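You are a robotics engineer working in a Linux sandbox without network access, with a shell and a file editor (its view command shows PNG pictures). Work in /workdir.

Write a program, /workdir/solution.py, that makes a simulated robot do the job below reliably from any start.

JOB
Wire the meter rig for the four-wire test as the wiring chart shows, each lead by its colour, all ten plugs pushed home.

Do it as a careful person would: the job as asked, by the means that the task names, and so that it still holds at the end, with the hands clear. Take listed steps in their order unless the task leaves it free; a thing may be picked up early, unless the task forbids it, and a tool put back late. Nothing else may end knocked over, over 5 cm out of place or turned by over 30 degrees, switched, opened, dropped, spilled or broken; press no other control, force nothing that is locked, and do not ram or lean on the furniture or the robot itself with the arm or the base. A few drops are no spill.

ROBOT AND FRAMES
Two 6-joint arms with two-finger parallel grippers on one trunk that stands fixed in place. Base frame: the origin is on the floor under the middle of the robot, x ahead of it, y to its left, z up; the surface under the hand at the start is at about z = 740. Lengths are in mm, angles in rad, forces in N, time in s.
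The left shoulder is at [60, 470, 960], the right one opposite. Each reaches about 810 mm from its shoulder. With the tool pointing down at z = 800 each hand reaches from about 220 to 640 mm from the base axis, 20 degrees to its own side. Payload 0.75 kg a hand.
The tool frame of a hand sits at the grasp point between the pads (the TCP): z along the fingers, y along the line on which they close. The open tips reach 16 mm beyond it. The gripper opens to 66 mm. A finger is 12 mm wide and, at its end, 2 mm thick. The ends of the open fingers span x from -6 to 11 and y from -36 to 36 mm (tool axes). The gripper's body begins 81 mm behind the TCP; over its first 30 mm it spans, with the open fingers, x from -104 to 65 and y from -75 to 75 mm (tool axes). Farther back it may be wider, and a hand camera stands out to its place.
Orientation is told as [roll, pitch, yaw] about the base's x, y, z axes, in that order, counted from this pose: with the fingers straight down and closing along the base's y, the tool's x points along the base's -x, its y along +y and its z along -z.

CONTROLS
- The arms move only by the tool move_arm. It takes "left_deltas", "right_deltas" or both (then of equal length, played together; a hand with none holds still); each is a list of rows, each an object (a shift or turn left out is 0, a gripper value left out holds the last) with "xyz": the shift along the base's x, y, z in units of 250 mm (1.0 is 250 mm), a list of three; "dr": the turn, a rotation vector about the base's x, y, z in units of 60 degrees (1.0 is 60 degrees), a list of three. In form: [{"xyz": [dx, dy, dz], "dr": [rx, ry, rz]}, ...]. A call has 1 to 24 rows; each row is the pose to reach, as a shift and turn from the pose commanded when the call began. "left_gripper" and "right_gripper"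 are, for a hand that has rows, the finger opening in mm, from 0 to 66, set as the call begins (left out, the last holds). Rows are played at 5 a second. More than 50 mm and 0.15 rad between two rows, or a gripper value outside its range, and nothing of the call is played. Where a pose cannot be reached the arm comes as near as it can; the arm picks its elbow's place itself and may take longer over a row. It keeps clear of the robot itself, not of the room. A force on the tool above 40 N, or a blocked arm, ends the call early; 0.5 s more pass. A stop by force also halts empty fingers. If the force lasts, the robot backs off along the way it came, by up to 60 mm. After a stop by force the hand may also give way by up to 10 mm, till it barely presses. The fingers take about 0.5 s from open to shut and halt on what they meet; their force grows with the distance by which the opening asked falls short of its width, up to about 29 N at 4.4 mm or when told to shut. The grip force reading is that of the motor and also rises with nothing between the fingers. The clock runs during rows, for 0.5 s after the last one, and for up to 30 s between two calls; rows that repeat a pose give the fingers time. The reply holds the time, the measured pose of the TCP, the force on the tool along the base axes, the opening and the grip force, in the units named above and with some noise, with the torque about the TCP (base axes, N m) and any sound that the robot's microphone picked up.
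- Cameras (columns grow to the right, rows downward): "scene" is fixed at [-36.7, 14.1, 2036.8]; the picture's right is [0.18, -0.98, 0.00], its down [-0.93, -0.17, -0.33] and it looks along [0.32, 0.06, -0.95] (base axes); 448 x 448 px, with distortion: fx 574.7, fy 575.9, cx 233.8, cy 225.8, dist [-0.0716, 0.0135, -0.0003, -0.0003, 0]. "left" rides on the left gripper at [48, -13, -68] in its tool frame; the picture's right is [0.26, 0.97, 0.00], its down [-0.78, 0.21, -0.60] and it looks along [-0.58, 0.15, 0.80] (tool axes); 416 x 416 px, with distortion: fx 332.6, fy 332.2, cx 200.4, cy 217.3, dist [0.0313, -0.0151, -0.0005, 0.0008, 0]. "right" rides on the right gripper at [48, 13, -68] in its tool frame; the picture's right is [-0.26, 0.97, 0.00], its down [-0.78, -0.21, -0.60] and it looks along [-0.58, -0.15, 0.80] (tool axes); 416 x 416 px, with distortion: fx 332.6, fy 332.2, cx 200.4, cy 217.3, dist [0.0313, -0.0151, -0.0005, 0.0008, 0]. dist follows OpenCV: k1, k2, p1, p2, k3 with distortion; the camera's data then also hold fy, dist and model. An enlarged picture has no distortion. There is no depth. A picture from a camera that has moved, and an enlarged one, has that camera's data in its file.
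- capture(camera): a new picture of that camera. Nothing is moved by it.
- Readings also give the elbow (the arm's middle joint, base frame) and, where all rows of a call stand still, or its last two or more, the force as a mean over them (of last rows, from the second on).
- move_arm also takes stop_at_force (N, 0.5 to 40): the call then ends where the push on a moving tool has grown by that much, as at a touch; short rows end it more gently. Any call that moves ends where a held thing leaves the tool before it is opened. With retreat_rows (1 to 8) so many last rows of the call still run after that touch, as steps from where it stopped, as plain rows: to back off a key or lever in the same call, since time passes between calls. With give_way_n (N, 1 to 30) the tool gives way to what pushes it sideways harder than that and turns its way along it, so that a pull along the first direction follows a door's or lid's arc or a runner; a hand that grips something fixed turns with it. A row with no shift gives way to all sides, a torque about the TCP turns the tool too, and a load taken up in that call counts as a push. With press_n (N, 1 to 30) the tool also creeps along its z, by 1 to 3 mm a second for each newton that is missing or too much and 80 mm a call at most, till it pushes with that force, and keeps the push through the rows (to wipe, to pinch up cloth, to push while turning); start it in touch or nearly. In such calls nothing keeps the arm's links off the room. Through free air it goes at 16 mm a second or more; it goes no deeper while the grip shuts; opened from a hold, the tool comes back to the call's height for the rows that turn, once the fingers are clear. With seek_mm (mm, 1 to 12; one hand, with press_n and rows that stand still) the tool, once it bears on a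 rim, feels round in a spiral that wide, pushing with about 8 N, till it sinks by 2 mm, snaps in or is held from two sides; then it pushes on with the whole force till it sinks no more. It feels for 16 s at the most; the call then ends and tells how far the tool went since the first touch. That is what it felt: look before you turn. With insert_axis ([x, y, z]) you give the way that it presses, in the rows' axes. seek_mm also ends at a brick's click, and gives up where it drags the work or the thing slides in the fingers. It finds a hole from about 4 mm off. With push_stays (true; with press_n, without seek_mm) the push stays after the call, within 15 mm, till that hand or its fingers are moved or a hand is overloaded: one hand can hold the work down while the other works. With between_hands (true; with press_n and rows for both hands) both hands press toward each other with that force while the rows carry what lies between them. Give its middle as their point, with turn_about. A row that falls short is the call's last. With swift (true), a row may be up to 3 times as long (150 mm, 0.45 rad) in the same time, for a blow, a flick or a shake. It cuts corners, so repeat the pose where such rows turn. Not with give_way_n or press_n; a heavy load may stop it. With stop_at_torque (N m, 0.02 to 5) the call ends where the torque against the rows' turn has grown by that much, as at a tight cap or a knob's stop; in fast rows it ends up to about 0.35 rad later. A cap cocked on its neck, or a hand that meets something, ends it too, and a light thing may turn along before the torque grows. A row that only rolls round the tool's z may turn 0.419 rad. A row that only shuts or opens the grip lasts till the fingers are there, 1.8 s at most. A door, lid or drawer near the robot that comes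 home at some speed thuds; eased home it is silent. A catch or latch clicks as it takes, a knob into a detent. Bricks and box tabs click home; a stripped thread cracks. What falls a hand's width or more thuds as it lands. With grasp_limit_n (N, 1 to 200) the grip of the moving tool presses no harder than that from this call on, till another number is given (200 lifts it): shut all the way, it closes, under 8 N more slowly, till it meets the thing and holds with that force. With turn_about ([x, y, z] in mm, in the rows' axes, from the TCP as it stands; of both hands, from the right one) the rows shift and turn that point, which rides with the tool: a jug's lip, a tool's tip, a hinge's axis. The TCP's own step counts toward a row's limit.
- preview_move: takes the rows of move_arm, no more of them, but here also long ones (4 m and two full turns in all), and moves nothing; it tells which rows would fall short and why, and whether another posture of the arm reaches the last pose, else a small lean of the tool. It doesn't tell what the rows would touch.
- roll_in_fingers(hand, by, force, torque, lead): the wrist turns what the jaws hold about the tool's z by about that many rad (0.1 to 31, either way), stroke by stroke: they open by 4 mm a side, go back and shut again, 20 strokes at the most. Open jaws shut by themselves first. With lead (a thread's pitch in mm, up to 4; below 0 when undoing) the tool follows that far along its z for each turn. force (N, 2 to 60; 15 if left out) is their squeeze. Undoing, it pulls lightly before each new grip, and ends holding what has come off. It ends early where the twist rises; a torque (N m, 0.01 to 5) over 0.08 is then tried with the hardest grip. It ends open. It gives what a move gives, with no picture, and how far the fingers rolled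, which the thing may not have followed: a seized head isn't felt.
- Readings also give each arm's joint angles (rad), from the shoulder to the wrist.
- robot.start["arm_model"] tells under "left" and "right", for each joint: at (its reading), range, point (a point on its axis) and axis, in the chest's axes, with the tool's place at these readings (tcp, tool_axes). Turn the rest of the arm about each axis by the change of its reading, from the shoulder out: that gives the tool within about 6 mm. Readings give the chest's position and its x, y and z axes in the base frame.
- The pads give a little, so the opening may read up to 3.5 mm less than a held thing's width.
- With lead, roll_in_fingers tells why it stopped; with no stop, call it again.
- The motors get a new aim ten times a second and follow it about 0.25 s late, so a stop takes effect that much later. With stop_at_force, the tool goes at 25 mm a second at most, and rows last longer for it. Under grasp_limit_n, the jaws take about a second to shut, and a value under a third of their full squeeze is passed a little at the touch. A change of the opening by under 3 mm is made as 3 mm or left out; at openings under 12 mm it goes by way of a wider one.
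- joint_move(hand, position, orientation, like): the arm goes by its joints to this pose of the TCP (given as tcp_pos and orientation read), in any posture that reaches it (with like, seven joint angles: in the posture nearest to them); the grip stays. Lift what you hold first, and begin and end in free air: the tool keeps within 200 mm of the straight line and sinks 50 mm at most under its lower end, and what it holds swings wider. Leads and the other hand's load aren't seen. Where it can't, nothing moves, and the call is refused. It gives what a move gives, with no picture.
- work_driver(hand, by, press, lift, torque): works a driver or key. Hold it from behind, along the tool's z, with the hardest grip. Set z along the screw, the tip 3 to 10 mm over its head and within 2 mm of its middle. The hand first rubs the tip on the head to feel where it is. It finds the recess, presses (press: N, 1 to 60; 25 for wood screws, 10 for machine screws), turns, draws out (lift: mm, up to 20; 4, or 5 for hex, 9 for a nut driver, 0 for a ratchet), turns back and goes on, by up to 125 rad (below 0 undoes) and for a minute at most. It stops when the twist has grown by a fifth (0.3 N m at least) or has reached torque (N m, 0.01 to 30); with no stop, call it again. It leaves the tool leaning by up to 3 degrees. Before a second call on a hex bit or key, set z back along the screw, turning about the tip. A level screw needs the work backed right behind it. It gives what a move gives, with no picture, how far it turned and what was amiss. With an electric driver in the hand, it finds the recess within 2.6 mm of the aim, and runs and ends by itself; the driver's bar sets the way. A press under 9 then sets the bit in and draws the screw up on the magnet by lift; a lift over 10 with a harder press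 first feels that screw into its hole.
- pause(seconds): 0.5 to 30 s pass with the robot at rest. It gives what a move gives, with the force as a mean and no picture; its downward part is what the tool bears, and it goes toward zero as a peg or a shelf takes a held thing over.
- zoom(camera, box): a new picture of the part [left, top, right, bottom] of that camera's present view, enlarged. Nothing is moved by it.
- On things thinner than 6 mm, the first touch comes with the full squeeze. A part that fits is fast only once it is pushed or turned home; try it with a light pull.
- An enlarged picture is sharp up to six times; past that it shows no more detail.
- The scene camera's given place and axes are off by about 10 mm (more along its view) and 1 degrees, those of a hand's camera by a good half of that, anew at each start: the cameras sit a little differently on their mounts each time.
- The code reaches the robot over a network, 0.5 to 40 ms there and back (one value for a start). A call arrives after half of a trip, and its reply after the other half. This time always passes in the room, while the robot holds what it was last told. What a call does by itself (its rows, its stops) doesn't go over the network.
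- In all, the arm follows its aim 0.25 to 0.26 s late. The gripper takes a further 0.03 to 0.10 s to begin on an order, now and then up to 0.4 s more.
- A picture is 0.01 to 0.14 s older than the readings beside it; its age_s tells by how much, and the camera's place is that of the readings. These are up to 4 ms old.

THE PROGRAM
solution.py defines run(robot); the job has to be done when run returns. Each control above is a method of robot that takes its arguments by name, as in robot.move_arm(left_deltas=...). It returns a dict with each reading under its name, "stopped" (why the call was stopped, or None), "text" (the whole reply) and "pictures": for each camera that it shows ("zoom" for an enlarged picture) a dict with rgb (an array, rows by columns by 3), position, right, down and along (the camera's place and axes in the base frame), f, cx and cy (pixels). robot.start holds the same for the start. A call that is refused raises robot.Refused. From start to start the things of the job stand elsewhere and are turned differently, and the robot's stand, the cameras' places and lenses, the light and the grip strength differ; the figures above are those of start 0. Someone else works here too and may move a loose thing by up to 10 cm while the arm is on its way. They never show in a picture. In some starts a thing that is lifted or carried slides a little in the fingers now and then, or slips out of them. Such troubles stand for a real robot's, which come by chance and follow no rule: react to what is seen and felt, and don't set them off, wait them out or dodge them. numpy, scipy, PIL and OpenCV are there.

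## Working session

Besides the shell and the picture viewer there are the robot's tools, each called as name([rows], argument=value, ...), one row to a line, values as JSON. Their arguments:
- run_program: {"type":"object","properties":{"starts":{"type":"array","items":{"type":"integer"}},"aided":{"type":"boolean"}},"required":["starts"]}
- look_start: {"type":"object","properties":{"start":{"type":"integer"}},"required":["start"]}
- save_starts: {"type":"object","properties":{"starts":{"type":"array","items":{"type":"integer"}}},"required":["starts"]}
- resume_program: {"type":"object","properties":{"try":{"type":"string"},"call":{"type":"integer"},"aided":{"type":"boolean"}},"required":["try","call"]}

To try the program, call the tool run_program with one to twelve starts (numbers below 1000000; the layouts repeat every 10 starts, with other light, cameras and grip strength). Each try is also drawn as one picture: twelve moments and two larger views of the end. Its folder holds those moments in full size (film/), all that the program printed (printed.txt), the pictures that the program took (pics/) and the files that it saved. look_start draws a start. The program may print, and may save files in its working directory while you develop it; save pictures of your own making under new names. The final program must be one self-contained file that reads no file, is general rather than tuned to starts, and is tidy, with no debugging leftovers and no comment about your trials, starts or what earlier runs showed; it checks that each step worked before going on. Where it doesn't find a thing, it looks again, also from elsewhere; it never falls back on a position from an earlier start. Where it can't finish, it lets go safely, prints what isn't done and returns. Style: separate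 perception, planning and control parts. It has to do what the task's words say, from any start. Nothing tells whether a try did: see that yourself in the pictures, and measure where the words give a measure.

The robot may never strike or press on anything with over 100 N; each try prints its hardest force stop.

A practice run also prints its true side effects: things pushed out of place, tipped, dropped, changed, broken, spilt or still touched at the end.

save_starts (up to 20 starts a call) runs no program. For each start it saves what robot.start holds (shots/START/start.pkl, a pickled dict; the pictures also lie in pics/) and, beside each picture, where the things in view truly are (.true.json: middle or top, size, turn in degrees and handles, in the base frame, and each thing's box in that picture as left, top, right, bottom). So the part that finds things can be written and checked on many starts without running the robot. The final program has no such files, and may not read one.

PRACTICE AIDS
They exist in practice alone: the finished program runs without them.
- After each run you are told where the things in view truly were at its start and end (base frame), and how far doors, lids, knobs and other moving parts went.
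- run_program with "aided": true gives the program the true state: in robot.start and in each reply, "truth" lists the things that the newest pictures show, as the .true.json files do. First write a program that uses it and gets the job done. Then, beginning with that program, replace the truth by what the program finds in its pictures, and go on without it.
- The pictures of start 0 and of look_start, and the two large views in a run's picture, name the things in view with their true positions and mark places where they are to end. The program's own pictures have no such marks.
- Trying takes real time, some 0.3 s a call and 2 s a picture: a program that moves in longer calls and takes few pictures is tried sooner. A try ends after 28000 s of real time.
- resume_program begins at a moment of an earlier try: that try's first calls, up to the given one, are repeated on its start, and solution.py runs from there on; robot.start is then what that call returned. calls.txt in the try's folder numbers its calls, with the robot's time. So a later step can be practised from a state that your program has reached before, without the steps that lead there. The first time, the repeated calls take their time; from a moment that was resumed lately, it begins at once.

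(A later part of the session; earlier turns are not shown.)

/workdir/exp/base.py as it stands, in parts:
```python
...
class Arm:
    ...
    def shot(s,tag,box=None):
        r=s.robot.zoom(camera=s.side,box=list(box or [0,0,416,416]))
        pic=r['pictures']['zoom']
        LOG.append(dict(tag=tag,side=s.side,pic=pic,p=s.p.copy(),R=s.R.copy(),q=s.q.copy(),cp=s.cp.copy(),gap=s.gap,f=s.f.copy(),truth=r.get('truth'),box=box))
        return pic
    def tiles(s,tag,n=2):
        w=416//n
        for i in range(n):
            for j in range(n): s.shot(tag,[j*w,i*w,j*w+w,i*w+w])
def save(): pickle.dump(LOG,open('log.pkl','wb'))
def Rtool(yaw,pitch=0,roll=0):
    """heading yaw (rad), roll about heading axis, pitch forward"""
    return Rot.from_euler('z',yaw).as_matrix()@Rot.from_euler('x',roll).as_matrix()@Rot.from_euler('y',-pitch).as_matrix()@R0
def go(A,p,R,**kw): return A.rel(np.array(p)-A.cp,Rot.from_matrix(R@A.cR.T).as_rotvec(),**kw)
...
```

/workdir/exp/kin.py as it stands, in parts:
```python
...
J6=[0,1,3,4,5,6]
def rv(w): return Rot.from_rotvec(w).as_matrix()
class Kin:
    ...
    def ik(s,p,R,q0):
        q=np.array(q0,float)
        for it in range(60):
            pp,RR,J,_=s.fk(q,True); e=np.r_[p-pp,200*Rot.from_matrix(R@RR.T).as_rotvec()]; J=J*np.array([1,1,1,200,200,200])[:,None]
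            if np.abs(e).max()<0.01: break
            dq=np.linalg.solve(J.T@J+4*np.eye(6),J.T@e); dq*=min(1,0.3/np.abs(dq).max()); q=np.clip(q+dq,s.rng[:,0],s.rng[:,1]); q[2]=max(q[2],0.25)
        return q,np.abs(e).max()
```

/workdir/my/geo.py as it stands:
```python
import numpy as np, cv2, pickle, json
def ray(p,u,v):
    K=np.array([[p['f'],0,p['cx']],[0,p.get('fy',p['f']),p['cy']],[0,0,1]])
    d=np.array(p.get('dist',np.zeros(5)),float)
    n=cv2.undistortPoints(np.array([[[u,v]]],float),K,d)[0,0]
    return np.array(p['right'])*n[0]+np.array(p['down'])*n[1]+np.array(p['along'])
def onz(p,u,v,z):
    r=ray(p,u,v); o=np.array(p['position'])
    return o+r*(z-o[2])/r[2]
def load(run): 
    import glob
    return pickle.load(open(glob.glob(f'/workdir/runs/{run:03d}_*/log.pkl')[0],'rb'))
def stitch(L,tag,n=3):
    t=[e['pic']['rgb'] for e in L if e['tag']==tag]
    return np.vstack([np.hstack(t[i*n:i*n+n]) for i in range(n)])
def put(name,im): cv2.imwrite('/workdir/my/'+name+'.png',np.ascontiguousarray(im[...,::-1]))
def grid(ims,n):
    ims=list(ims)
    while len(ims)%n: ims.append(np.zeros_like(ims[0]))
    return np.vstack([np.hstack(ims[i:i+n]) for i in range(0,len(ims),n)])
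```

run_program(starts=[0], aided=true)

```text
start 0: the program ran to its end; ended at 92 s after 104 calls; force stops 1, the hardest at 40 N; side effects: none; picture: runs/005_start0/film.png
truly, at the start (base frame, mm): black patch lead middle [307.0, 218.0, 744.0]; black plug middle [428.0, 198.0, 746.0], turned -111.0 degrees; black plug middle [406.0, 139.0, 746.0], turned -116.0 degrees; red patch lead middle [290.0, -97.0, 743.0]; red plug middle [404.0, -46.0, 746.0], turned -79.0 degrees; red plug middle [415.0, -107.0, 746.0], turned -84.0 degrees; yellow patch lead middle [353.0, -165.0, 742.0]; yellow plug middle [478.0, -171.0, 746.0], turned -108.0 degrees; yellow plug middle [459.0, -232.0, 746.0], turned -108.0 degrees; green patch lead middle [310.0, 281.0, 742.0]; green plug middle [416.0, 347.0, 746.0], turned -72.0 degrees; green plug middle [435.0, 286.0, 746.0], turned -77.0 degrees; blue patch lead middle [309.0, 12.0, 742.0]; blue plug middle [409.0, 88.0, 746.0], turned -67.0 degrees; blue plug middle [433.0, 29.0, 746.0], turned -67.0 degrees
truly, at the end (base frame, mm): black patch lead middle [307.0, 217.0, 744.0]; black plug middle [428.0, 197.0, 747.0], turned -112.0 degrees; black plug middle [406.0, 139.0, 746.0], turned -116.0 degrees; red patch lead middle [290.0, -97.0, 744.0]; red plug middle [404.0, -46.0, 746.0], turned -79.0 degrees; red plug middle [415.0, -107.0, 747.0], turned -83.0 degrees; yellow patch lead middle [351.0, -166.0, 742.0]; yellow plug middle [478.0, -171.0, 746.0], turned -108.0 degrees; yellow plug middle [456.0, -235.0, 746.0], turned -104.0 degrees; green patch lead middle [309.0, 282.0, 742.0]; green plug middle [416.0, 347.0, 746.0], turned -72.0 degrees; green plug middle [432.0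, 293.0, 746.0], turned -73.0 degrees; blue patch lead middle [309.0, 12.0, 742.0]; blue plug middle [409.0, 88.0, 746.0], turned -67.0 degrees; blue plug middle [433.0, 29.0, 746.0], turned -67.0 degrees; wiring chart middle [750.0, -16.0, 873.0], turned -96.0 degrees
, 'tilt': 90, 'foot_top_z': [740.0, 752.0]}]
right cmd [ 445.7 -227.7  803.9] p [ 442.7 -230.9  799. ] rpy [-0.016 -0.518 -0.3  ] f [ 9.7  9.1 -6.8] gap 40.0
20 right cmd [ 445.7 -227.7  773.9] p [ 445.5 -228.1  779.7] rpy [ 0.012 -0.533 -0.314] f [1.1 2.1 4.9] gap 40.0
10 right cmd [ 445.7 -227.7  763.9] p [ 445.2 -229.   769.8] rpy [ 0.01  -0.533 -0.314] f [0.9 2.1 3.5] gap 40.0
6 right cmd [ 445.7 -227.7  759.9] p [ 444.1 -229.5  765. ] rpy [ 0.007 -0.53  -0.311] f [-1.4 -0.6  3.7] gap 40.0
2 right cmd [ 445.7 -227.7  755.9] p [ 443.9 -229.6  760.8] rpy [ 0.007 -0.53  -0.311] f [-0.9 -0.3  4.9] gap 40.0
-2 right cmd [ 445.7 -227.7  751.9] p [ 444.5 -229.2  760. ] rpy [ 0.007 -0.534 -0.31 ] f [-8.7 -4.1 14.4] gap 38.9
right cmd [ 445.7 -227.7  753.9] p [ 444.5 -229.2  760. ] rpy [ 0.007 -0.534 -0.309] f [-4.5 -4.   8.6] gap 38.9
closed right cmd [ 445.7 -227.7  753.9] p [ 443.5 -226.6  759.9] rpy [ 0.014 -0.534 -0.309] f [-1.3  0.1  5.7] gap 10.8 29.1
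lifted right cmd [ 445.7 -227.7  783.9] p [ 441.6 -228.7  778.3] rpy [-0.004 -0.522 -0.3  ] f [ 7.1  6.4 -9.3] gap 10.8
[{'name': 'black plug', 'centre': [428.0, 197.0, 747.0], 'size': [12.0, 12.0, 57.0], 'yaw': -112.0, 'tilt': 90, 'foot_top_z': [741.0, 754.0]}, {'name': 'black plug', 'centre': [406.0, 139.0, 746.0], 'size': [12.0, 12.0, 57.0], 'yaw': -116.0, 'tilt': 90, 'foot_top_z': [740.0, 752.0]}, {'name': 'red plug', 'centre': [404.0, -46.0, 746.0], 'size': [12.0, 12.0, 57.0], 'yaw': -79.0, 'tilt': 90, 'foot_top_z': [740.0, 752.0]}, {'name': 'red plug', 'centre': [415.0, -107.0, 747.0], 'size': [12.0, 12.0, 57.0], 'yaw': -83.0, 'tilt': 90, 'foot_top_z': [741.0, 753.0]}, {'name': 'yellow plug', 'centre': [478.0, -171.0, 746.0], 'size': [12.0, 12.0, 57.0], 'yaw': -108.0, 'tilt': 90, 'foot_top_z': [740.0, 752.0]}, {'name': 'yellow plug', 'centre': [454.0, -235.0, 764.0], 'size': [12.0, 12.0, 57.0], 'yaw': -104.0, 'tilt': 89, 'foot_top_z': [758.0, 771.0]}, {'name': 'green plug', 'centre': [416.0, 347.0, 746.0], 'size': [12.0, 12.0, 57.0], 'yaw': -72.0, 'tilt': 90, 'foot_top_z': [740.0, 752.0]}, {'name': 'green plug', 'centre': [432.0, 293.0, 746.0], 'size': [12.0, 12.0, 57.0], 'yaw': -73.0, 'tilt': 90, 'foot_top_z': [740.0, 752.0]}, {'name': 'blue plug', 'centre': [409.0, 88.0, 746.0], 'size': [12.0, 12.0, 57.0], 'yaw': -67.0, 'tilt': 90, 'foot_top_z': [740.0, 752.0]}, {'name': 'blue plug', 'centre': [433.0, 29.0, 746.0], 'size': [12.0, 12.0, 57.0], 'yaw': -67.0, 'tilt': 90, 'foot_top_z': [740.0, 752.0]}]
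```

```bash
cd /workdir && grep -v "^\[{" runs/005_start0/printed.txt | cut -c1-150 | head -42; python3 -c "
import sys; sys.path.insert(0,'my')
from geo import *
L=load(5)
put('a',grid([e['pic']['rgb'][::-1,::-1] for e in L if e['tag'].endswith(('down','lift','liftz')) and (e['side']=='left' or '15' in e['tag'])],3))
"
```

```text
left cmd [429.2 284.7 806. ] p [428.2 285.1 810.8] rpy [-0.005 -0.012  0.215] f [ 1.8 -0.7  5.2] gap 40.0
20 left cmd [429.2 284.7 776. ] p [428.8 285.  781.2] rpy [-0.005 -0.013  0.218] f [ 1.5 -1.5  6.1] gap 40.0
10 left cmd [429.2 284.7 766. ] p [428.6 285.3 771.3] rpy [-0.005 -0.013  0.218] f [1.1 0.1 5.4] gap 40.0
6 left cmd [429.2 284.7 762. ] p [428.8 285.1 767.6] rpy [-0.007 -0.014  0.218] f [ 1.9 -0.5  5.3] gap 40.0
2 left cmd [429.2 284.7 758. ] p [428.3 285.  763.5] rpy [-0.005 -0.012  0.218] f [ 1.7 -0.5  3.8] gap 40.0
-2 left cmd [429.2 284.7 754. ] p [428.  285.5 758.5] rpy [-0.004 -0.011  0.224] f [ 0.2 -0.7  4.1] gap 40.0
-6 left cmd [429.2 284.7 750. ] p [428.  285.6 755.8] rpy [-0.004 -0.011  0.224] f [-1.6  1.2  8.4] gap 39.6
-10 left cmd [429.2 284.7 746. ] p [428.2 285.4 755.5] rpy [-0.005 -0.011  0.224] f [-5.9  3.4 17.8] gap 39.2
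left cmd [429.2 284.7 748. ] p [428.2 285.3 755.6] rpy [-0.005 -0.011  0.224] f [-6.1  3.3 14.8] gap 39.2
closed left cmd [429.2 284.7 748. ] p [428.  282.3 755.6] rpy [-0.009 -0.015  0.222] f [-6.   1.8 10.4] gap 10.8 28.8
lifted left cmd [429.2 284.7 778. ] p [423.2 286.3 770.8] rpy [0.01  0.009 0.227] f [ 6.  -3.7 -9. ] gap 10.8
left cmd [425.1 283.7 805.5] p [421.8 286.7 801.6] rpy [ 0.012 -0.255  0.225] f [ 9.7 -4.9 -5.8] gap 40.0
20 left cmd [425.1 283.7 775.5] p [425.4 284.5 780.6] rpy [-0.005 -0.272  0.23 ] f [ 1.9 -0.5  5.2] gap 40.0
10 left cmd [425.1 283.7 765.5] p [425.  284.4 769.9] rpy [-0.004 -0.272  0.23 ] f [ 1.1 -0.6  4.6] gap 40.0
6 left cmd [425.1 283.7 761.5] p [425.  284.2 766.3] rpy [-0.005 -0.274  0.229] f [ 2.1 -1.2  4.5] gap 40.0
2 left cmd [425.1 283.7 757.5] p [424.3 284.9 761.8] rpy [-0.004 -0.272  0.23 ] f [-0.7 -0.4  5.7] gap 40.0
-2 left cmd [425.1 283.7 753.5] p [424.4 284.8 758.8] rpy [-0.002 -0.272  0.227] f [-1.7  0.1  8.7] gap 39.6
-6 left cmd [425.1 283.7 749.5] p [424.8 284.3 758.6] rpy [-0.002 -0.277  0.218] f [-3.8  0.2 17.5] gap 38.9
left cmd [425.1 283.7 751.5] p [424.7 284.3 758.6] rpy [-0.002 -0.277  0.218] f [-3.2  1.  16.1] gap 38.9
closed left cmd [425.1 283.7 751.5] p [424.7 281.9 758.6] rpy [-0.009 -0.279  0.222] f [-3.3  0.7 10.3] gap 10.8 28.9
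lifted left cmd [425.1 283.7 781.5] p [420.1 285.4 775.2] rpy [ 0.01  -0.257  0.222] f [ 5.3 -3.1 -9.3] gap 10.8
left cmd [421.4 282.9 803.9] p [419.1 291.  805.8] rpy [ 0.028 -0.522  0.211] f [ 7.4 -6.1 -8. ] gap 40.0
20 left cmd [421.4 282.9 773.9] p [422.5 288.8 785.6] rpy [ 0.007 -0.537  0.221] f [ 0.3 -1.2  6. ] gap 40.0
left cmd [421.4 282.9 775.9] p [422.  289.  785.3] rpy [ 0.009 -0.536  0.22 ] f [ 2.1 -1.7  0.4] gap 40.0
closed left cmd [421.4 282.9 775.9] p [421.8 289.3 785.1] rpy [ 0.007 -0.536  0.223] f [ 2.  -1.5  1.8] gap 0.0 23.0
lifted left cmd [421.4 282.9 805.9] p [417.5 291.8 805.5] rpy [ 0.03  -0.517  0.211] f [ 2.1 -0.3 -8.8] gap 0.0
right cmd [ 453.3 -230.1  806. ] p [ 451.5 -230.2  809.8] rpy [ 0.014 -0.007 -0.316] f [2.9 2.6 3.1] gap 40.0
20 right cmd [ 453.3 -230.1  776. ] p [ 451.9 -229.5  781.8] rpy [ 0.017 -0.01  -0.314] f [1.3 2.  5.5] gap 40.0
10 right cmd [ 453.3 -230.1  766. ] p [ 452.1 -229.4  771.8] rpy [ 0.016 -0.009 -0.314] f [1.8 1.9 4.2] gap 40.0
6 right cmd [ 453.3 -230.1  762. ] p [ 451.8 -229.5  767.8] rpy [ 0.016 -0.009 -0.314] f [1.2 0.3 3.7] gap 40.0
2 right cmd [ 453.3 -230.1  758. ] p [ 451.8 -229.6  763.8] rpy [ 0.015 -0.009 -0.316] f [1.5 0.4 5. ] gap 40.0
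-2 right cmd [ 453.3 -230.1  754. ] p [ 451.6 -229.8  760.3] rpy [ 0.015 -0.009 -0.316] f [1.  1.4 4. ] gap 40.0
-6 right cmd [ 453.3 -230.1  750. ] p [ 451.8 -229.6  756.7] rpy [ 0.015 -0.009 -0.316] f [0.6 0.8 6.5] gap 40.0
-10 right cmd [ 453.3 -230.1  746. ] p [ 452.  -229.4  756.7] rpy [ 0.017 -0.011 -0.316] f [-2.2 -1.4 14. ] gap 40.3
right cmd [ 453.3 -230.1  748. ] p [ 452.  -229.4  756.7] rpy [ 0.017 -0.011 -0.316] f [-3.6 -1.9 13.8] gap 40.3
closed right cmd [ 453.3 -230.1  748. ] p [ 452.5 -237.3  756.3] rpy [ 0.005 -0.007 -0.327] f [-4.9 -5.5 16. ] gap 11.2 28.7
lifted right cmd [ 453.3 -230.1  778. ] p [ 446.4 -234.2  769.1] rpy [-0.009  0.007 -0.316] f [ 3.5  2.6 -7.3] gap 10.8
right cmd [ 449.4 -228.9  805.5] p [ 445.7 -230.9  799.4] rpy [-0.003 -0.255 -0.309] f [11.9  8.4 -6. ] gap 40.0
20 right cmd [ 449.4 -228.9  775.5] p [ 449.  -229.4  781.3] rpy [ 0.014 -0.269 -0.314] f [3.  0.8 4.7] gap 40.0
10 right cmd [ 449.4 -228.9  765.5] p [ 448.7 -229.5  771.7] rpy [ 0.012 -0.269 -0.314] f [1.6 2.4 4.7] gap 40.0
6 right cmd [ 449.4 -228.9  761.5] p [ 448.8 -229.5  767.5] rpy [ 0.014 -0.269 -0.316] f [1.6 1.2 4.2] gap 40.0
2 right cmd [ 449.4 -228.9  757.5] p [ 448.4 -229.7  764.1] rpy [ 0.012 -0.269 -0.314] f [1.3 1.6 5.1] gap 40.0
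```

View /workdir/my/a.png

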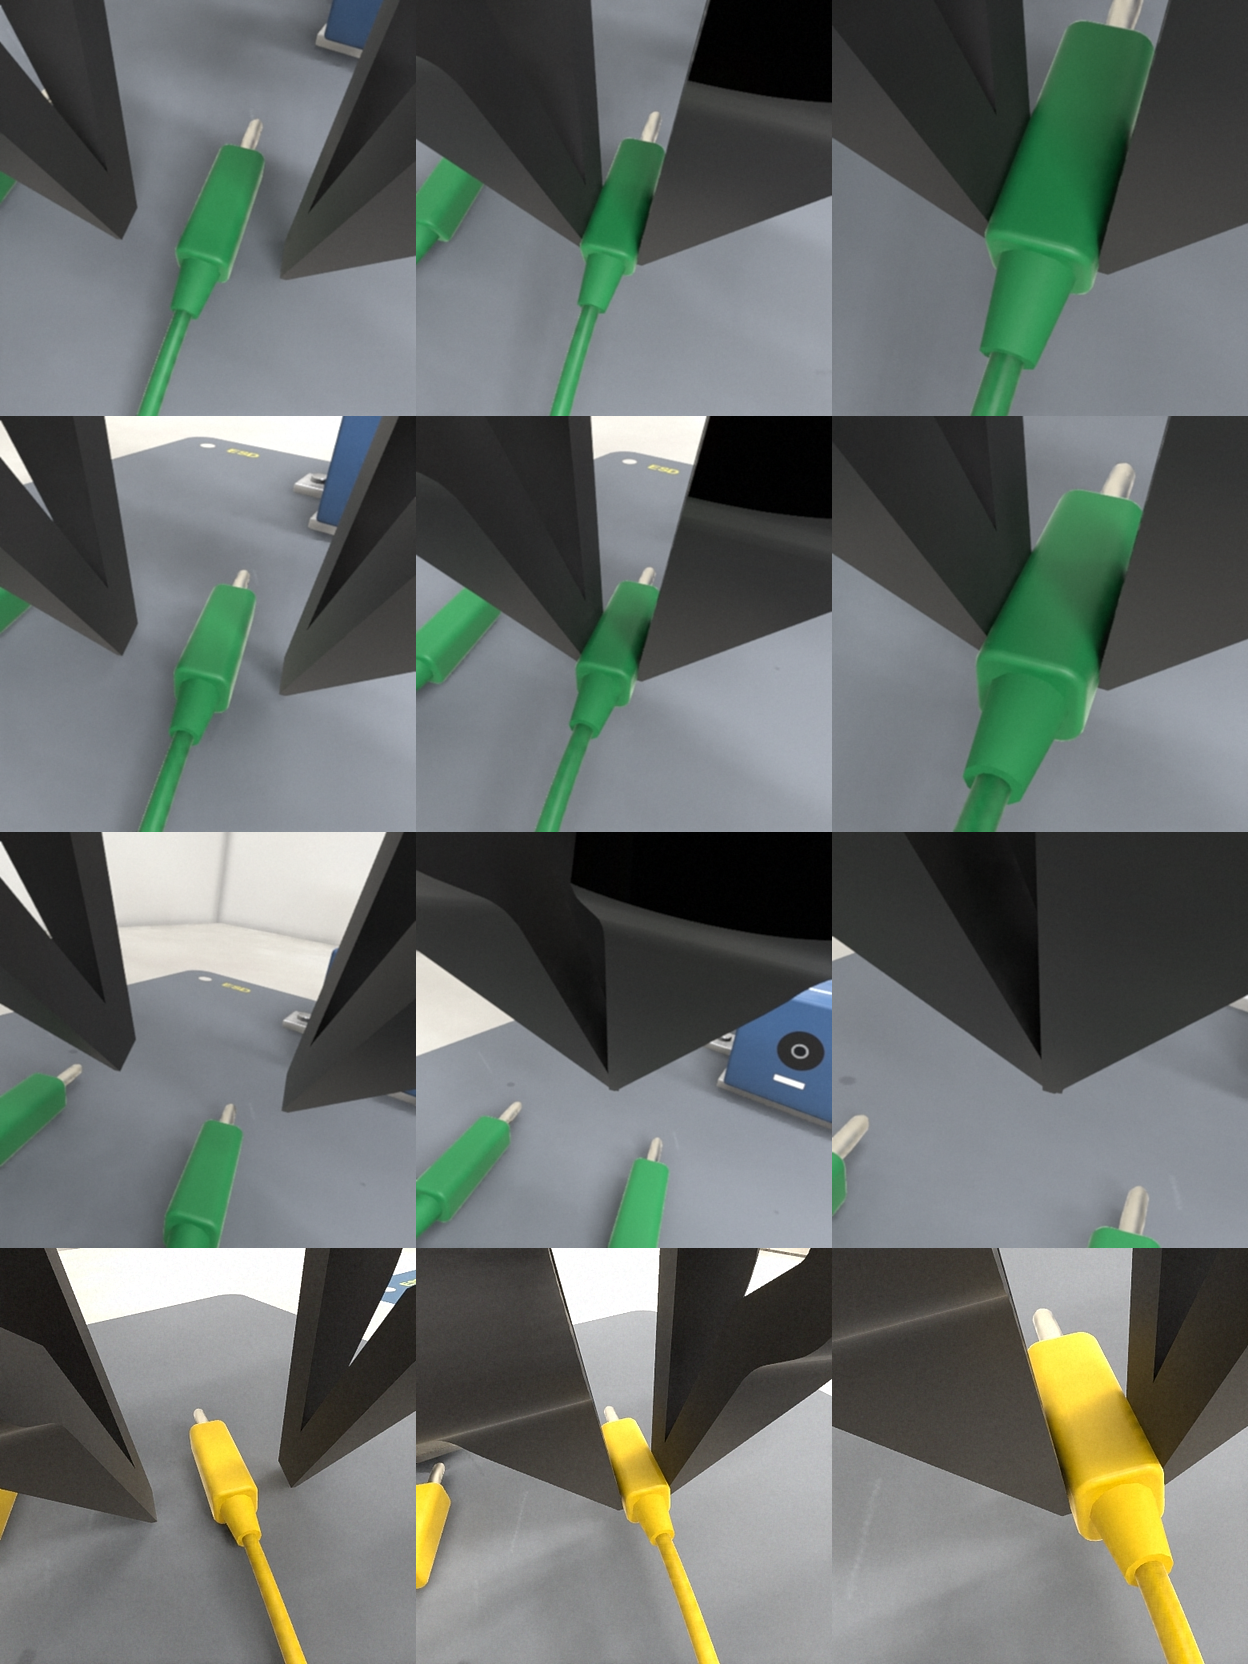

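```bash
cd /workdir
cat > exp/e4.py <<'EOF'
def run(robot):
    L=Arm(robot,'left'); R=Arm(robot,'right')
    rng=np.random.default_rng(0)
    MV=[]
    for A,B,sg in [(L,R,1),(R,L,-1)]:
        K=Kin(robot.start,A.side)
        go(B,[330,-330*sg,1000],Rtool(0))
        qc=K.ik(A.cp,A.cR,A.q[J6])[0]
        def mv(p,Rt,tag,**kw):
            nonlocal qc
            q,e=K.ik(np.array(p,float),Rt,qc)
            if e>0.1 or q[2]<0.45: print('skip',tag,p,q); return False
            qc=q; r=go(A,p,Rt,**kw)
            if r['stopped']: print(tag,r['stopped'])
            MV.append(dict(side=A.side,tag=tag,qc=q,q=A.q[J6],p=A.p,R=A.R,cp=A.cp,cR=A.cR,f=A.f,t=r[A.side+'_ft_torque']))
            return True
        k=0
        ys=[230,150,70,0] if sg>0 else [-150,-90,-30]
        for y in ys:
            for (x,z,yaw,th,roll) in [(440,880,0,15,0),(470,830,0,25,0),(480,900,-25*sg,0,0),(430,840,-15*sg,25,0),(480,800,0,15,-20*sg),(450,850,15*sg,20,-10*sg)]:
                Rt=Rtool(np.radians(yaw),np.radians(th),-np.radians(-roll))
                if mv([x,y,z],Rt,'view',hold=4):
                    A.shot(f'{A.side}{k}'); A.tiles(f'{A.side}{k}t',2); k+=1
        c=np.array([480,130*sg,830.]); Rt=Rtool(0,np.radians(15))
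        mv(c,Rt,'id',hold=2)
        for i in range(60):
            s=[1,3,10][i%3]
            mv(A.cp*0.8+c*0.2+rng.normal(size=3)*s,rv(rng.normal(size=3)*s*0.004)@Rt,'id',hold=1)
        go(A,[400,200*sg,950],Rtool(0))
    save(); pickle.dump(MV,open('mv.pkl','wb'))
EOF
cat exp/base.py exp/kin.py exp/e4.py > solution.py
```

```text
(no output)
```

run_program(starts=[0], aided=true)

```text
start 0: the program ran to its end; ended at 223 s after 366 calls; force stops 0; side effects: none; picture: runs/006_start0/film.png
truly, at the start (base frame, mm): black patch lead middle [307.0, 218.0, 744.0]; black plug middle [428.0, 198.0, 746.0], turned -111.0 degrees; black plug middle [406.0, 139.0, 746.0], turned -116.0 degrees; red patch lead middle [290.0, -97.0, 743.0]; red plug middle [404.0, -46.0, 746.0], turned -79.0 degrees; red plug middle [415.0, -107.0, 746.0], turned -84.0 degrees; yellow patch lead middle [353.0, -165.0, 742.0]; yellow plug middle [478.0, -171.0, 746.0], turned -108.0 degrees; yellow plug middle [459.0, -232.0, 746.0], turned -108.0 degrees; green patch lead middle [310.0, 281.0, 742.0]; green plug middle [416.0, 347.0, 746.0], turned -72.0 degrees; green plug middle [435.0, 286.0, 746.0], turned -77.0 degrees; blue patch lead middle [309.0, 12.0, 742.0]; blue plug middle [409.0, 88.0, 746.0], turned -67.0 degrees; blue plug middle [433.0, 29.0, 746.0], turned -67.0 degrees
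truly, at the end (base frame, mm): black patch lead middle [307.0, 218.0, 744.0]; black plug middle [428.0, 198.0, 746.0], turned -111.0 degrees; black plug middle [406.0, 139.0, 746.0], turned -116.0 degrees; red patch lead middle [290.0, -97.0, 743.0]; red plug middle [404.0, -46.0, 746.0], turned -79.0 degrees; red plug middle [415.0, -107.0, 746.0], turned -84.0 degrees; yellow patch lead middle [353.0, -165.0, 742.0]; yellow plug middle [478.0, -171.0, 746.0], turned -108.0 degrees; yellow plug middle [459.0, -232.0, 746.0], turned -108.0 degrees; green patch lead middle [310.0, 281.0, 742.0]; green plug middle [416.0, 347.0, 746.0], turned -72.0 degrees; green plug middle [435.0, 286.0, 746.0], turned -77.0 degrees; blue patch lead middle [309.0, 12.0, 742.0]; blue plug middle [409.0, 88.0, 746.0], turned -67.0 degrees; blue plug middle [433.0, 29.0, 746.0], turned -67.0 degrees; wiring chart middle [750.0, -16.0, 873.0], turned -96.0 degrees
skip view [480, 0, 900] [ 0.824  1.222  0.25  -0.324  2.199 -0.273]
skip view [480, -30, 900] [0.808 1.222 0.25  0.    2.199 0.371]
```

```bash
cd /workdir && python3 -c "import matplotlib; print(matplotlib.__version__)"; python3 -c "import numba" ; python3 -c "import torch"; python3 -c "import mujoco"; which gcc; cat > my/id1.py <<'EOF'
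import sys; sys.path.insert(0,'my'); sys.path.insert(0,'exp')
from geo import *; from kin import *
np.set_printoptions(precision=1,suppress=True,linewidth=200)
MV=pickle.load(open('runs/006_start0/mv.pkl','rb')); s=pickle.load(open('shots/0/start.pkl','rb'))
for side in ['left','right']:
    K=Kin(s,side); M=[m for m in MV if m['side']==side]
    prev=None; X=[];T=[]
    for i,m in enumerate(M):
        q=K.ik(m['p'],m['R'],m['q'])[0]; _,_,J,_=K.fk(q,True)
        tau=J.T@np.r_[m['f']/1000,m['t']]
        X.append(m['qc']-m['q']);T.append(tau)
        if prev is not None and side=='left' and (i<12 or 30<i<52): print(m['tag'],'dcmd',(m['qc']-prev['qc'])*1e3,'dq',(m['q']-prev['q'])*1e3,'lag',(m['qc']-m['q'])*1e3)
        prev=m
    X=np.array(X);T=np.array(T)
    print('kp',[round(np.polyfit(X[:,j],T[:,j],1)[0],1) for j in range(6)],'res',[round(np.std(T[:,j]-np.polyval(np.polyfit(X[:,j],T[:,j],1),X[:,j])),3) for j in range(6)])
    print(np.percentile(X*1e3,[2,10,90,98],axis=0))
EOF
python3 my/id1.py
```

```text
view dcmd [   4.   113.5   65.1 -290.9 -279.3  267.4] dq [   4.  113.   70. -292. -285.  265.] lag [ 1.  10.5 -4.8 -4.7  2.7  8.7]
view dcmd [-116.    83.2 -486.   498.8  705.9 -940.8] dq [-117.   84. -475.  503.  703. -939.] lag [  2.    9.7 -15.7  -8.9   5.6   6.9]
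view dcmd [ 128.3 -210.6  661.7 -393.4 -829.8  631. ] dq [ 127. -194.  660. -398. -837.  628.] lag [  3.3  -7.  -14.   -4.3  12.8   9.9]
view dcmd [-206.1  201.2 -176.7  862.1    3.9 -619.8] dq [-202.  180. -168.  869.    3. -621.] lag [ -0.8  14.3 -22.7 -11.2  13.7  11.1]
view dcmd [ 180.5 -165.2   55.1 -776.7  126.4 1055.1] dq [ 183. -138.   39. -805.  135. 1080.] lag [ -3.3 -12.9  -6.6  17.1   5.1 -13.7]
view dcmd [ 150.7  128.  -365.1   84.7  393.2 -262.6] dq [ 150.  103. -353.   98.  389. -275.] lag [ -2.6  12.1 -18.7   3.8   9.3  -1.3]
view dcmd [   4.2   97.7   66.1 -253.3 -249.7  217.1] dq [   0.   98.   59. -251. -245.  213.] lag [  1.6  11.8 -11.6   1.5   4.6   2.8]
view dcmd [-125.6  111.8 -525.7  476.7  677.6 -888.9] dq [-127.  113. -518.  483.  676. -887.] lag [  2.9  10.6 -19.3  -4.8   6.2   0.8]
view dcmd [ 150.8 -240.9  717.9 -420.3 -817.4  644.7] dq [ 153. -216.  707. -426. -815.  644.] lag [  0.8 -14.3  -8.3   1.    3.8   1.6]
view dcmd [-198.2  164.9 -135.3  700.1  -89.1 -433.7] dq [-195.  138. -119.  704.  -98. -431.] lag [ -2.4  12.6 -24.6  -3.   12.6  -1.2]
view dcmd [ 166.5 -125.6    9.3 -616.1  215.3  865.9] dq [ 169.  -96.    5. -637.  218.  885.] lag [ -4.9 -17.1 -20.3  17.9  10.  -20.3]
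id dcmd [-21.1  11.9 -35.5  34.8  29.  -27. ] dq [-21.   0. -18.  32.  17. -23.] lag [ -2.   15.3 -31.6   7.2  18.7  -7. ]
id dcmd [-53.6 -12.1   9.2  32.2 -49.9 -58.8] dq [-57.   0.  -3.  33. -31. -62.] lag [  1.4   3.2 -19.4   6.3  -0.2  -3.8]
id dcmd [ 22.3  10.7 -22.  -44.3  42.9   6.6] dq [ 26.   2. -13. -44.  28.   7.] lag [ -2.3  11.9 -28.4   6.   14.7  -4.2]
id dcmd [  7.9  -3.2 -15.2  16.6  19.   -3.7] dq [  5.   0. -20.  14.  24.  -4.] lag [  0.6   8.7 -23.6   8.6   9.6  -4. ]
id dcmd [-58.9 -26.   31.2  76.9 -67.2 -53.9] dq [-59.  -2.  15.  75. -61. -47.] lag [  0.8 -15.3  -7.4  10.5   3.4 -10.9]
id dcmd [ 34.1  29.  -54.2 -76.4  79.5  32.8] dq [ 35.   0. -33. -68.  66.  26.] lag [ -0.1  13.7 -28.6   2.1  16.8  -4. ]
id dcmd [ -2.4 -15.9  35.2   1.7 -25.4 -15.8] dq [  0.   2.  23.  -1. -21. -12.] lag [ -2.5  -4.2 -16.3   4.8  12.5  -7.8]
id dcmd [ 46.2 -24.   35.6 -97.8  43.4 167.2] dq [ 45. -12.  35. -98.  35. 159.] lag [ -1.3 -16.2 -15.7   5.   20.8   0.3]
id dcmd [ -25.2   -9.6   21.1   86.6  -51.8 -120.8] dq [ -24.   -9.   17.   78.  -36. -103.] lag [ -2.5 -16.8 -11.6  13.6   5.1 -17.4]
id dcmd [  2.1  19.4 -14.1  13.1 -10.    5.9] dq [  0.   0.   0.  16. -14.  -6.] lag [ -0.3   2.6 -25.7  10.7   9.1  -5.5]
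id dcmd [ 22.3 -13.    1.8 -12.9 -30.2  49. ] dq [ 22.   0.  -3.  -7. -27.  48.] lag [ -0.  -10.4 -20.9   4.8   5.9  -4.6]
id dcmd [  6.8  27.6 -46.5  -6.1  71.4 -29.5] dq [  5.   2. -37.  -2.  56. -28.] lag [  1.7  15.2 -30.4   0.7  21.3  -6.1]
id dcmd [ -0.2  16.9 -42.4   4.7  40.3   3.1] dq [  0.  19. -49.   4.  49.  -2.] lag [  1.5  13.1 -23.8   1.4  12.5  -0.9]
id dcmd [ -42.8  -34.4   73.3   54.8 -111.   -95.3] dq [ -43.   -4.   61.   47. -105.  -89.] lag [  1.7 -17.3 -11.5   9.2   6.5  -7.3]
id dcmd [ 23.2  23.6 -35.7 -55.5  59.7  72.3] dq [ 24.   0. -24. -51.  55.  68.] lag [  0.9   6.3 -23.2   4.7  11.3  -3. ]
id dcmd [ -4.4  13.1 -22.7   5.9  36.9  -1.3] dq [ -1.   4. -14.   6.  29.  -4.] lag [ -2.5  15.4 -31.8   4.6  19.2  -0.3]
id dcmd [ 19.5 -80.7 140.5 -18.8 -52.3  41. ] dq [ 15. -49. 120. -14. -40.  39.] lag [  2.  -16.2 -11.3  -0.2   6.8   1.7]
id dcmd [ -0.8   9.6  -0.8  -3.4 -35.4  -3.2] dq [  0.   0.   4.  -6. -35.   3.] lag [  1.1  -6.7 -16.1   2.3   6.4  -4.5]
id dcmd [ -3.4  12.8 -10.9  13.   -9.1 -31.2] dq [  0.   0.  -2.   6.  -5. -28.] lag [ -2.3   6.1 -25.    9.3   2.4  -7.7]
id dcmd [-34.6  15.8  16.9 104.1 -86.1 -71.3] dq [-35.  10.   2. 103. -86. -69.] lag [ -1.9  11.9 -10.1  10.4   2.2 -10. ]
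id dcmd [  36.    27.4  -66.6 -110.2   99.7   85.4] dq [  37.   28.  -49. -105.   86.   76.] lag [ -2.9  11.3 -27.6   5.2  15.9  -0.7]
kp [np.float64(4.0), np.float64(-28.2), np.float64(-300.4), np.float64(1.9), np.float64(168.6), np.float64(3.4)] res [np.float64(0.532), np.float64(1.29), np.float64(2.045), np.float64(0.202), np.float64(1.904), np.float64(0.066)]
[[ -4.  -22.  -36.3  -6.8   0.4 -17.6]
 [ -3.2 -17.6 -31.2  -2.4   3.5 -12.2]
 [  1.7  14.2 -10.3  12.   19.1   2.2]
 [  3.1  16.6  -5.5  17.   26.2   9.3]]
kp [np.float64(-57.2), np.float64(-20.6), np.float64(-348.4), np.float64(6.9), np.float64(131.8), np.float64(3.2)] res [np.float64(0.488), np.float64(1.374), np.float64(1.97), np.float64(0.18), np.float64(2.217), np.float64(0.05)]
[[ -2.1 -15.5 -39.7 -14.3   1.8  -7.7]
 [ -1.6 -13.9 -35.2 -11.9   6.4  -2.4]
 [  5.5  18.7 -12.7   1.4  22.2  11.8]
 [  6.8  21.9  -9.3   4.8  24.2  13.8]]Traceback (most recent call last):
  File "<string>", line 1, in <module>
    import matplotlib; print(matplotlib.__version__)
    ^^^^^^^^^^^^^^^^^
ModuleNotFoundError: No module named 'matplotlib'
Traceback (most recent call last):
  File "<string>", line 1, in <module>
    import numba
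ModuleNotFoundError: No module named 'numba'
Traceback (most recent call last):
  File "<string>", line 1, in <module>
    import torch
ModuleNotFoundError: No module named 'torch'
which: no gcc in (/usr/local/sbin:/usr/local/bin:/usr/sbin:/usr/bin:/sbin:/bin)
```

```bash
cd /workdir && cat > my/id2.py <<'EOF'
import sys; sys.path.insert(0,'my'); sys.path.insert(0,'exp')
from geo import *; from kin import *
from scipy.optimize import least_squares
np.set_printoptions(precision=1,suppress=True,linewidth=200)
MV=pickle.load(open('runs/006_start0/mv.pkl','rb')); s=pickle.load(open('shots/0/start.pkl','rb'))
for side in ['left','right']:
    K=Kin(s,side); M=[m for m in MV if m['side']==side]
    for m in M: m['J']=K.fk(m['q'],True)[2]
    def lag(x):
        return np.array([m['qc']-m['q']+np.linalg.solve(m['J'],np.r_[x[:3],m['cR']@x[3:6]]) for m in M])
    def res(x):
        X=lag(x); out=[]
        for m,l in zip(M,X):
            J=m['J']*np.array([1e-3]*3+[1]*3)[:,None]
            w=np.linalg.solve(J.T,-x[6:12]*l+x[12:18])
            out.append(np.r_[w[:3]-m['f'],(w[3:]-m['t'])*25])
        return np.array(out).ravel()
    r=least_squares(res,np.r_[np.zeros(6),[40,260,230,10,37,10],np.zeros(6)],loss='soft_l1')
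    print(side,r.x[:3],r.x[3:6]*1e3,'kp',r.x[6:12],'off',r.x[12:].round(2)*100,'rms',res(r.x).reshape(-1,6).std(0))
    X=lag(r.x); print(np.percentile(X*1e3,[2,10,50,90,98],axis=0))
    dq=np.diff([m['q'] for m in M],axis=0)*1e3
    for j in range(6):
        v=np.array([m['tag']=='id' for m in M[1:]])
        for nm,vv in [('id',v),('view',~v)]:
            a=X[1:,j][(dq[:,j]>3)&vv]*1e3; b=X[1:,j][(dq[:,j]<-3)&vv]*1e3
            print(j,nm,'up %.1f+-%.1f'%(a.mean(),a.std()),'down %.1f+-%.1f'%(b.mean(),b.std()),end=' | ')
        print()
EOF
python3 my/id2.py
```

```text
left [-4.1 11.6  7.1] [ -30.2   23.7 -727.2] kp [  1.3  15.7  38.8  -0.5 -18.7  -0. ] off [-12. -29.  -3.  -0. -92.  -3.] rms [8.2 7.6 3.3 6.5 4.8 1.9]
[[-24.3 -51.9 -19.8 -39.3  39.5 646.6]
 [-16.8 -43.9 -18.3  -2.9  49.6 683.5]
 [-12.  -17.2  -8.3  17.   59.1 703.4]
 [ -5.6  -9.5   3.7  35.8  67.6 719.3]
 [ -2.5  -7.8   8.3  77.9  71.8 743.1]]
0 id up -10.6+-3.9 down -13.0+-3.1 | 0 view up -13.6+-7.4 down -7.9+-6.5 | 
1 id up -11.2+-2.1 down -42.0+-1.9 | 1 view up -14.7+-2.6 down -47.6+-5.4 | 
2 id up 0.1+-3.9 down -14.9+-4.6 | 2 view up 1.3+-6.5 down -8.5+-7.4 | 
3 id up 19.8+-11.9 down 14.3+-12.7 | 3 view up -9.4+-41.1 down 41.1+-29.3 | 
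4 id up 64.6+-4.2 down 55.0+-4.7 | 4 view up 55.1+-11.1 down 57.1+-8.4 | 
5 id up 703.1+-12.1 down 701.5+-12.4 | 5 view up 683.2+-31.2 down 723.6+-35.4 | 
right [ -3.8 -22.   11.2] [  88.1   91.  1306.5] kp [ -5.3   9.8  30.1   0.1 -15.8   0.4] off [  16.  106. -292.   -3. -383.   48.] rms [8.5 8.2 3.1 4.1 4.1 1.7]
[[ -52.7  -41.7  -87.2  -65.6  147.1 1132.3]
 [ -36.2  -27.5  -81.1   17.   155.9 1219.7]
 [ -29.9  -17.   -62.9   49.8  172.5 1238.1]
 [ -19.2   14.   -49.1   71.8  188.7 1269.1]
 [  -8.7   17.7  -36.7  172.5  194.3 1318. ]]
0 id up -26.7+-6.6 down -31.1+-4.2 | 0 view up -31.9+-16.9 down -18.8+-12.1 | 
1 id up 14.2+-3.2 down -22.8+-4.0 | 1 view up 3.2+-10.8 down -39.9+-2.3 | 
2 id up -57.3+-6.4 down -76.8+-7.1 | 2 view up -46.1+-10.9 down -67.7+-11.6 | 
3 id up 46.1+-17.7 down 46.7+-18.8 | 3 view up -15.8+-64.3 down 110.8+-57.5 | 
4 id up 179.1+-8.9 down 169.6+-8.1 | 4 view up 158.0+-19.1 down 173.2+-17.1 | 
5 id up 1243.5+-16.1 down 1240.9+-17.4 | 5 view up 1185.3+-59.8 down 1293.8+-52.5 | 
```

```bash
cd /workdir && cat > my/id2.py <<'EOF'
import sys; sys.path.insert(0,'my'); sys.path.insert(0,'exp')
from geo import *; from kin import *
from scipy.optimize import least_squares
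np.set_printoptions(precision=1,suppress=True,linewidth=200)
MV=pickle.load(open('runs/006_start0/mv.pkl','rb')); s=pickle.load(open('shots/0/start.pkl','rb'))
for side in ['left','right']:
    K=Kin(s,side); M=[m for m in MV if m['side']==side]
    for m in M: m['J']=K.fk(m['q'],True)[2]
    dq=np.diff([m['q'] for m in M],axis=0)*1e3
    def lag(x):
        return np.array([m['qc']-m['q']+np.linalg.solve(m['J'],np.r_[x[:3],m['cR']@x[3:6]]) for m in M])
    def res(x):
        X=lag(x)[1:]*1e3
        return ((X-np.sign(dq)*x[6:12])*(np.abs(dq)>3)).ravel()
    r=least_squares(res,np.zeros(12),loss='soft_l1')
    print(side,r.x[:3],r.x[3:6]*1e3,'d',r.x[6:12],'start rpy',np.array(s[side+'_orientation'])*1e3,s[side+'_ft_force'])
    X=lag(r.x); print(np.percentile(X*1e3,[2,10,50,90,98],axis=0))
    for j in range(6):
        v=np.array([m['tag']=='id' for m in M[1:]])
        for nm,vv in [('id',v),('view',~v)]:
            a=X[1:,j][(dq[:,j]>3)&vv]*1e3; b=X[1:,j][(dq[:,j]<-3)&vv]*1e3
            print(j,nm,'up %.1f+-%.1f'%(a.mean(),a.std()),'down %.1f+-%.1f'%(b.mean(),b.std()),end=' | ')
        print()
    for m,l in list(zip(M,X))[30:38]:
        print(l*1e3, (m['J'].T@np.r_[m['f']/1000,m['t']]*10), m['f'], np.array(m['t'])*10)
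EOF
python3 my/id2.py
```

```text
left [-2.5  2.4 -4.6] [-4.5  1.7  3.7] d [ 0.7 13.1  6.1  2.3  3.7  3.1] start rpy [ 9. 12. -2.] [0.1, 0.4, 1.0]
[[ -3.5 -22.9 -16.8 -17.2 -13.  -15.9]
 [ -2.2 -17.5 -11.6  -8.6  -9.4  -8.5]
 [  0.6   5.2  -1.4  -0.4  -1.6  -0.6]
 [  2.6  14.2   8.2   7.5   6.3   6.6]
 [  3.9  15.9  11.4  12.4  11.2  20.8]]
0 id up 1.0+-1.4 down -0.5+-1.5 | 0 view up -0.2+-2.7 down 0.8+-2.7 | 
1 id up 12.2+-1.9 down -16.9+-1.1 | 1 view up 9.1+-5.8 down -16.4+-7.8 | 
2 id up 4.4+-2.9 down -9.8+-4.5 | 2 view up 2.5+-4.6 down -1.0+-8.8 | 
3 id up 2.4+-2.9 down -2.5+-3.0 | 3 view up 1.4+-8.7 down -3.8+-13.4 | 
4 id up 4.8+-4.2 down -5.4+-3.5 | 4 view up -3.7+-4.9 down -1.7+-4.4 | 
5 id up 2.1+-3.4 down -2.6+-4.9 | 5 view up 6.7+-14.3 down -5.6+-7.2 | 
[-0.9  3.4  3.2 -1.3 -5.4  1. ] [ -1.8  -8.4 -12.8  -0.2  -4.3   0.8] [ 2.8 -2.2  1.2] [1.3 2.7 1.2]
[ -1.2  15.  -13.9   2.1   6.3  -3.9] [-0.8  6.2 37.8  1.7 23.4 -0.6] [-10.2   8.8   1.9] [-1.1 -1.8 -0.9]
[  1.9   2.7  -1.5   1.  -12.9  -1.1] [-3.8  4.1 17.3 -1.4 13.3 -0.6] [-3.7  3.6  1.2] [3.4 1.8 0.2]
[ -1.6  11.3 -10.1   0.4   2.1  -0.6] [-1.2 10.6 41.6  4.5 23.8  0.8] [-11.2   8.9   0.9] [-3.4 -1.5 -0.1]
[ 1.3  7.7 -4.8  3.3 -3.2 -0.8] [-2.8 10.6 43.6  1.4 25.8 -0.6] [-11.5   9.9   1. ] [-1.8 -2.8 -1.1]
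[  1.1 -16.1  11.    5.5  -9.6  -9.1] [  6.9   0.6 -38.4  -1.  -25.4  -0.7] [ 11.9 -10.2  -3.2] [ 3.1  2.2 -0.1]
[ 0.4 12.3 -9.3 -3.2  3.9 -1.1] [-4.3 13.1 45.9  3.9 27.   0.7] [-12.   10.    0.5] [-3.4 -1.1 -0.2]
[-1.9 -5.1  2.3 -0.8 -0.4 -4.6] [  3.4 -11.1 -34.1  -1.  -18.6   0.5] [ 8.6 -7.5  0. ] [2.4 2.6 1.2]
right [-3.  -2.6 -4. ] [-2.1  6.3 -3.9] d [ 1.5 15.6  6.2  2.6  3.   3.5] start rpy [-13.   9.   3.] [0.3, -0.7, 0.3]
[[ -3.9 -20.5 -17.5  -9.9 -13.5 -14.8]
 [ -3.3 -18.7 -12.1  -7.3  -8.3  -9.7]
 [  0.3 -10.8   2.1  -0.2  -1.1   0.6]
 [  3.8  13.8   9.2   7.    6.6   6.5]
 [  4.9  18.2  12.7   9.7   8.5  11.4]]
0 id up 2.0+-1.4 down -1.2+-1.6 | 0 view up 0.5+-2.9 down 0.1+-1.2 | 
1 id up 14.4+-2.7 down -16.9+-2.1 | 1 view up 9.4+-8.0 down -15.2+-4.6 | 
2 id up 5.8+-3.5 down -9.9+-4.4 | 2 view up 3.8+-4.3 down -0.6+-12.2 | 
3 id up 2.7+-3.1 down -3.3+-3.4 | 3 view up 1.3+-6.8 down -0.4+-9.1 | 
4 id up 3.6+-3.7 down -4.4+-4.2 | 4 view up -6.5+-6.1 down -2.7+-2.8 | 
5 id up 3.5+-2.4 down -4.2+-3.9 | 5 view up 3.4+-9.9 down -4.7+-7.5 | 
[  4.1 -19.   12.9  -7.1 -13.9   3.8] [  3.4   2.2 -45.7  -1.  -31.4   1.2] [13.6 12.7 -4.5] [-2.2  2.6 -1.8]
[  2.3 -17.8   5.2  -1.6  -1.1  -2.3] [  6.   10.5 -30.9  -0.6 -24.2  -0.1] [10.4 10.2 -5.2] [-2.3  1.4 -0.4]
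[ 3.6 11.7 -7.4  2.9 -2.3  3.4] [-7.4 15.4 48.9  0.5 29.8 -0.3] [-11.9 -11.8   0.6] [ 1.7 -2.4  0.7]
[ 2.1 -4.6  7.5 -3.3 -0.4  4.3] [ -1.9  -7.1 -31.1  -2.1 -18.6   0.2] [ 9.   7.2 -0.9] [-1.8  2.8 -0.7]
[  2.6 -15.8  11.5  -5.9  -8.6   7.6] [  7.3  -7.7 -43.5  -0.7 -28.1   0.3] [11.3 11.4 -2.2] [-1.6  2.1 -0.7]
[ -0.2 -18.4   8.4  -6.5  -4.6   6.2] [  8.9   0.9 -47.5  -0.4 -33.5   0.3] [13.3 14.2 -4.3] [-1.8  2.5 -0.8]
[ -3.4  -0.5 -11.5   8.9   6.9  -9.7] [-1.5 29.8 37.2  2.2 14.9 -0.4] [-6.1 -5.9 -4. ] [ 1.7 -2.2  0.9]
[ 4.8 -5.9  6.2 -6.1 -3.7  7.4] [ -0.8  -1.7 -31.5  -2.  -20.3   0.4] [ 9.5  8.2 -2.2] [-1.6  2.5 -0.9]
```

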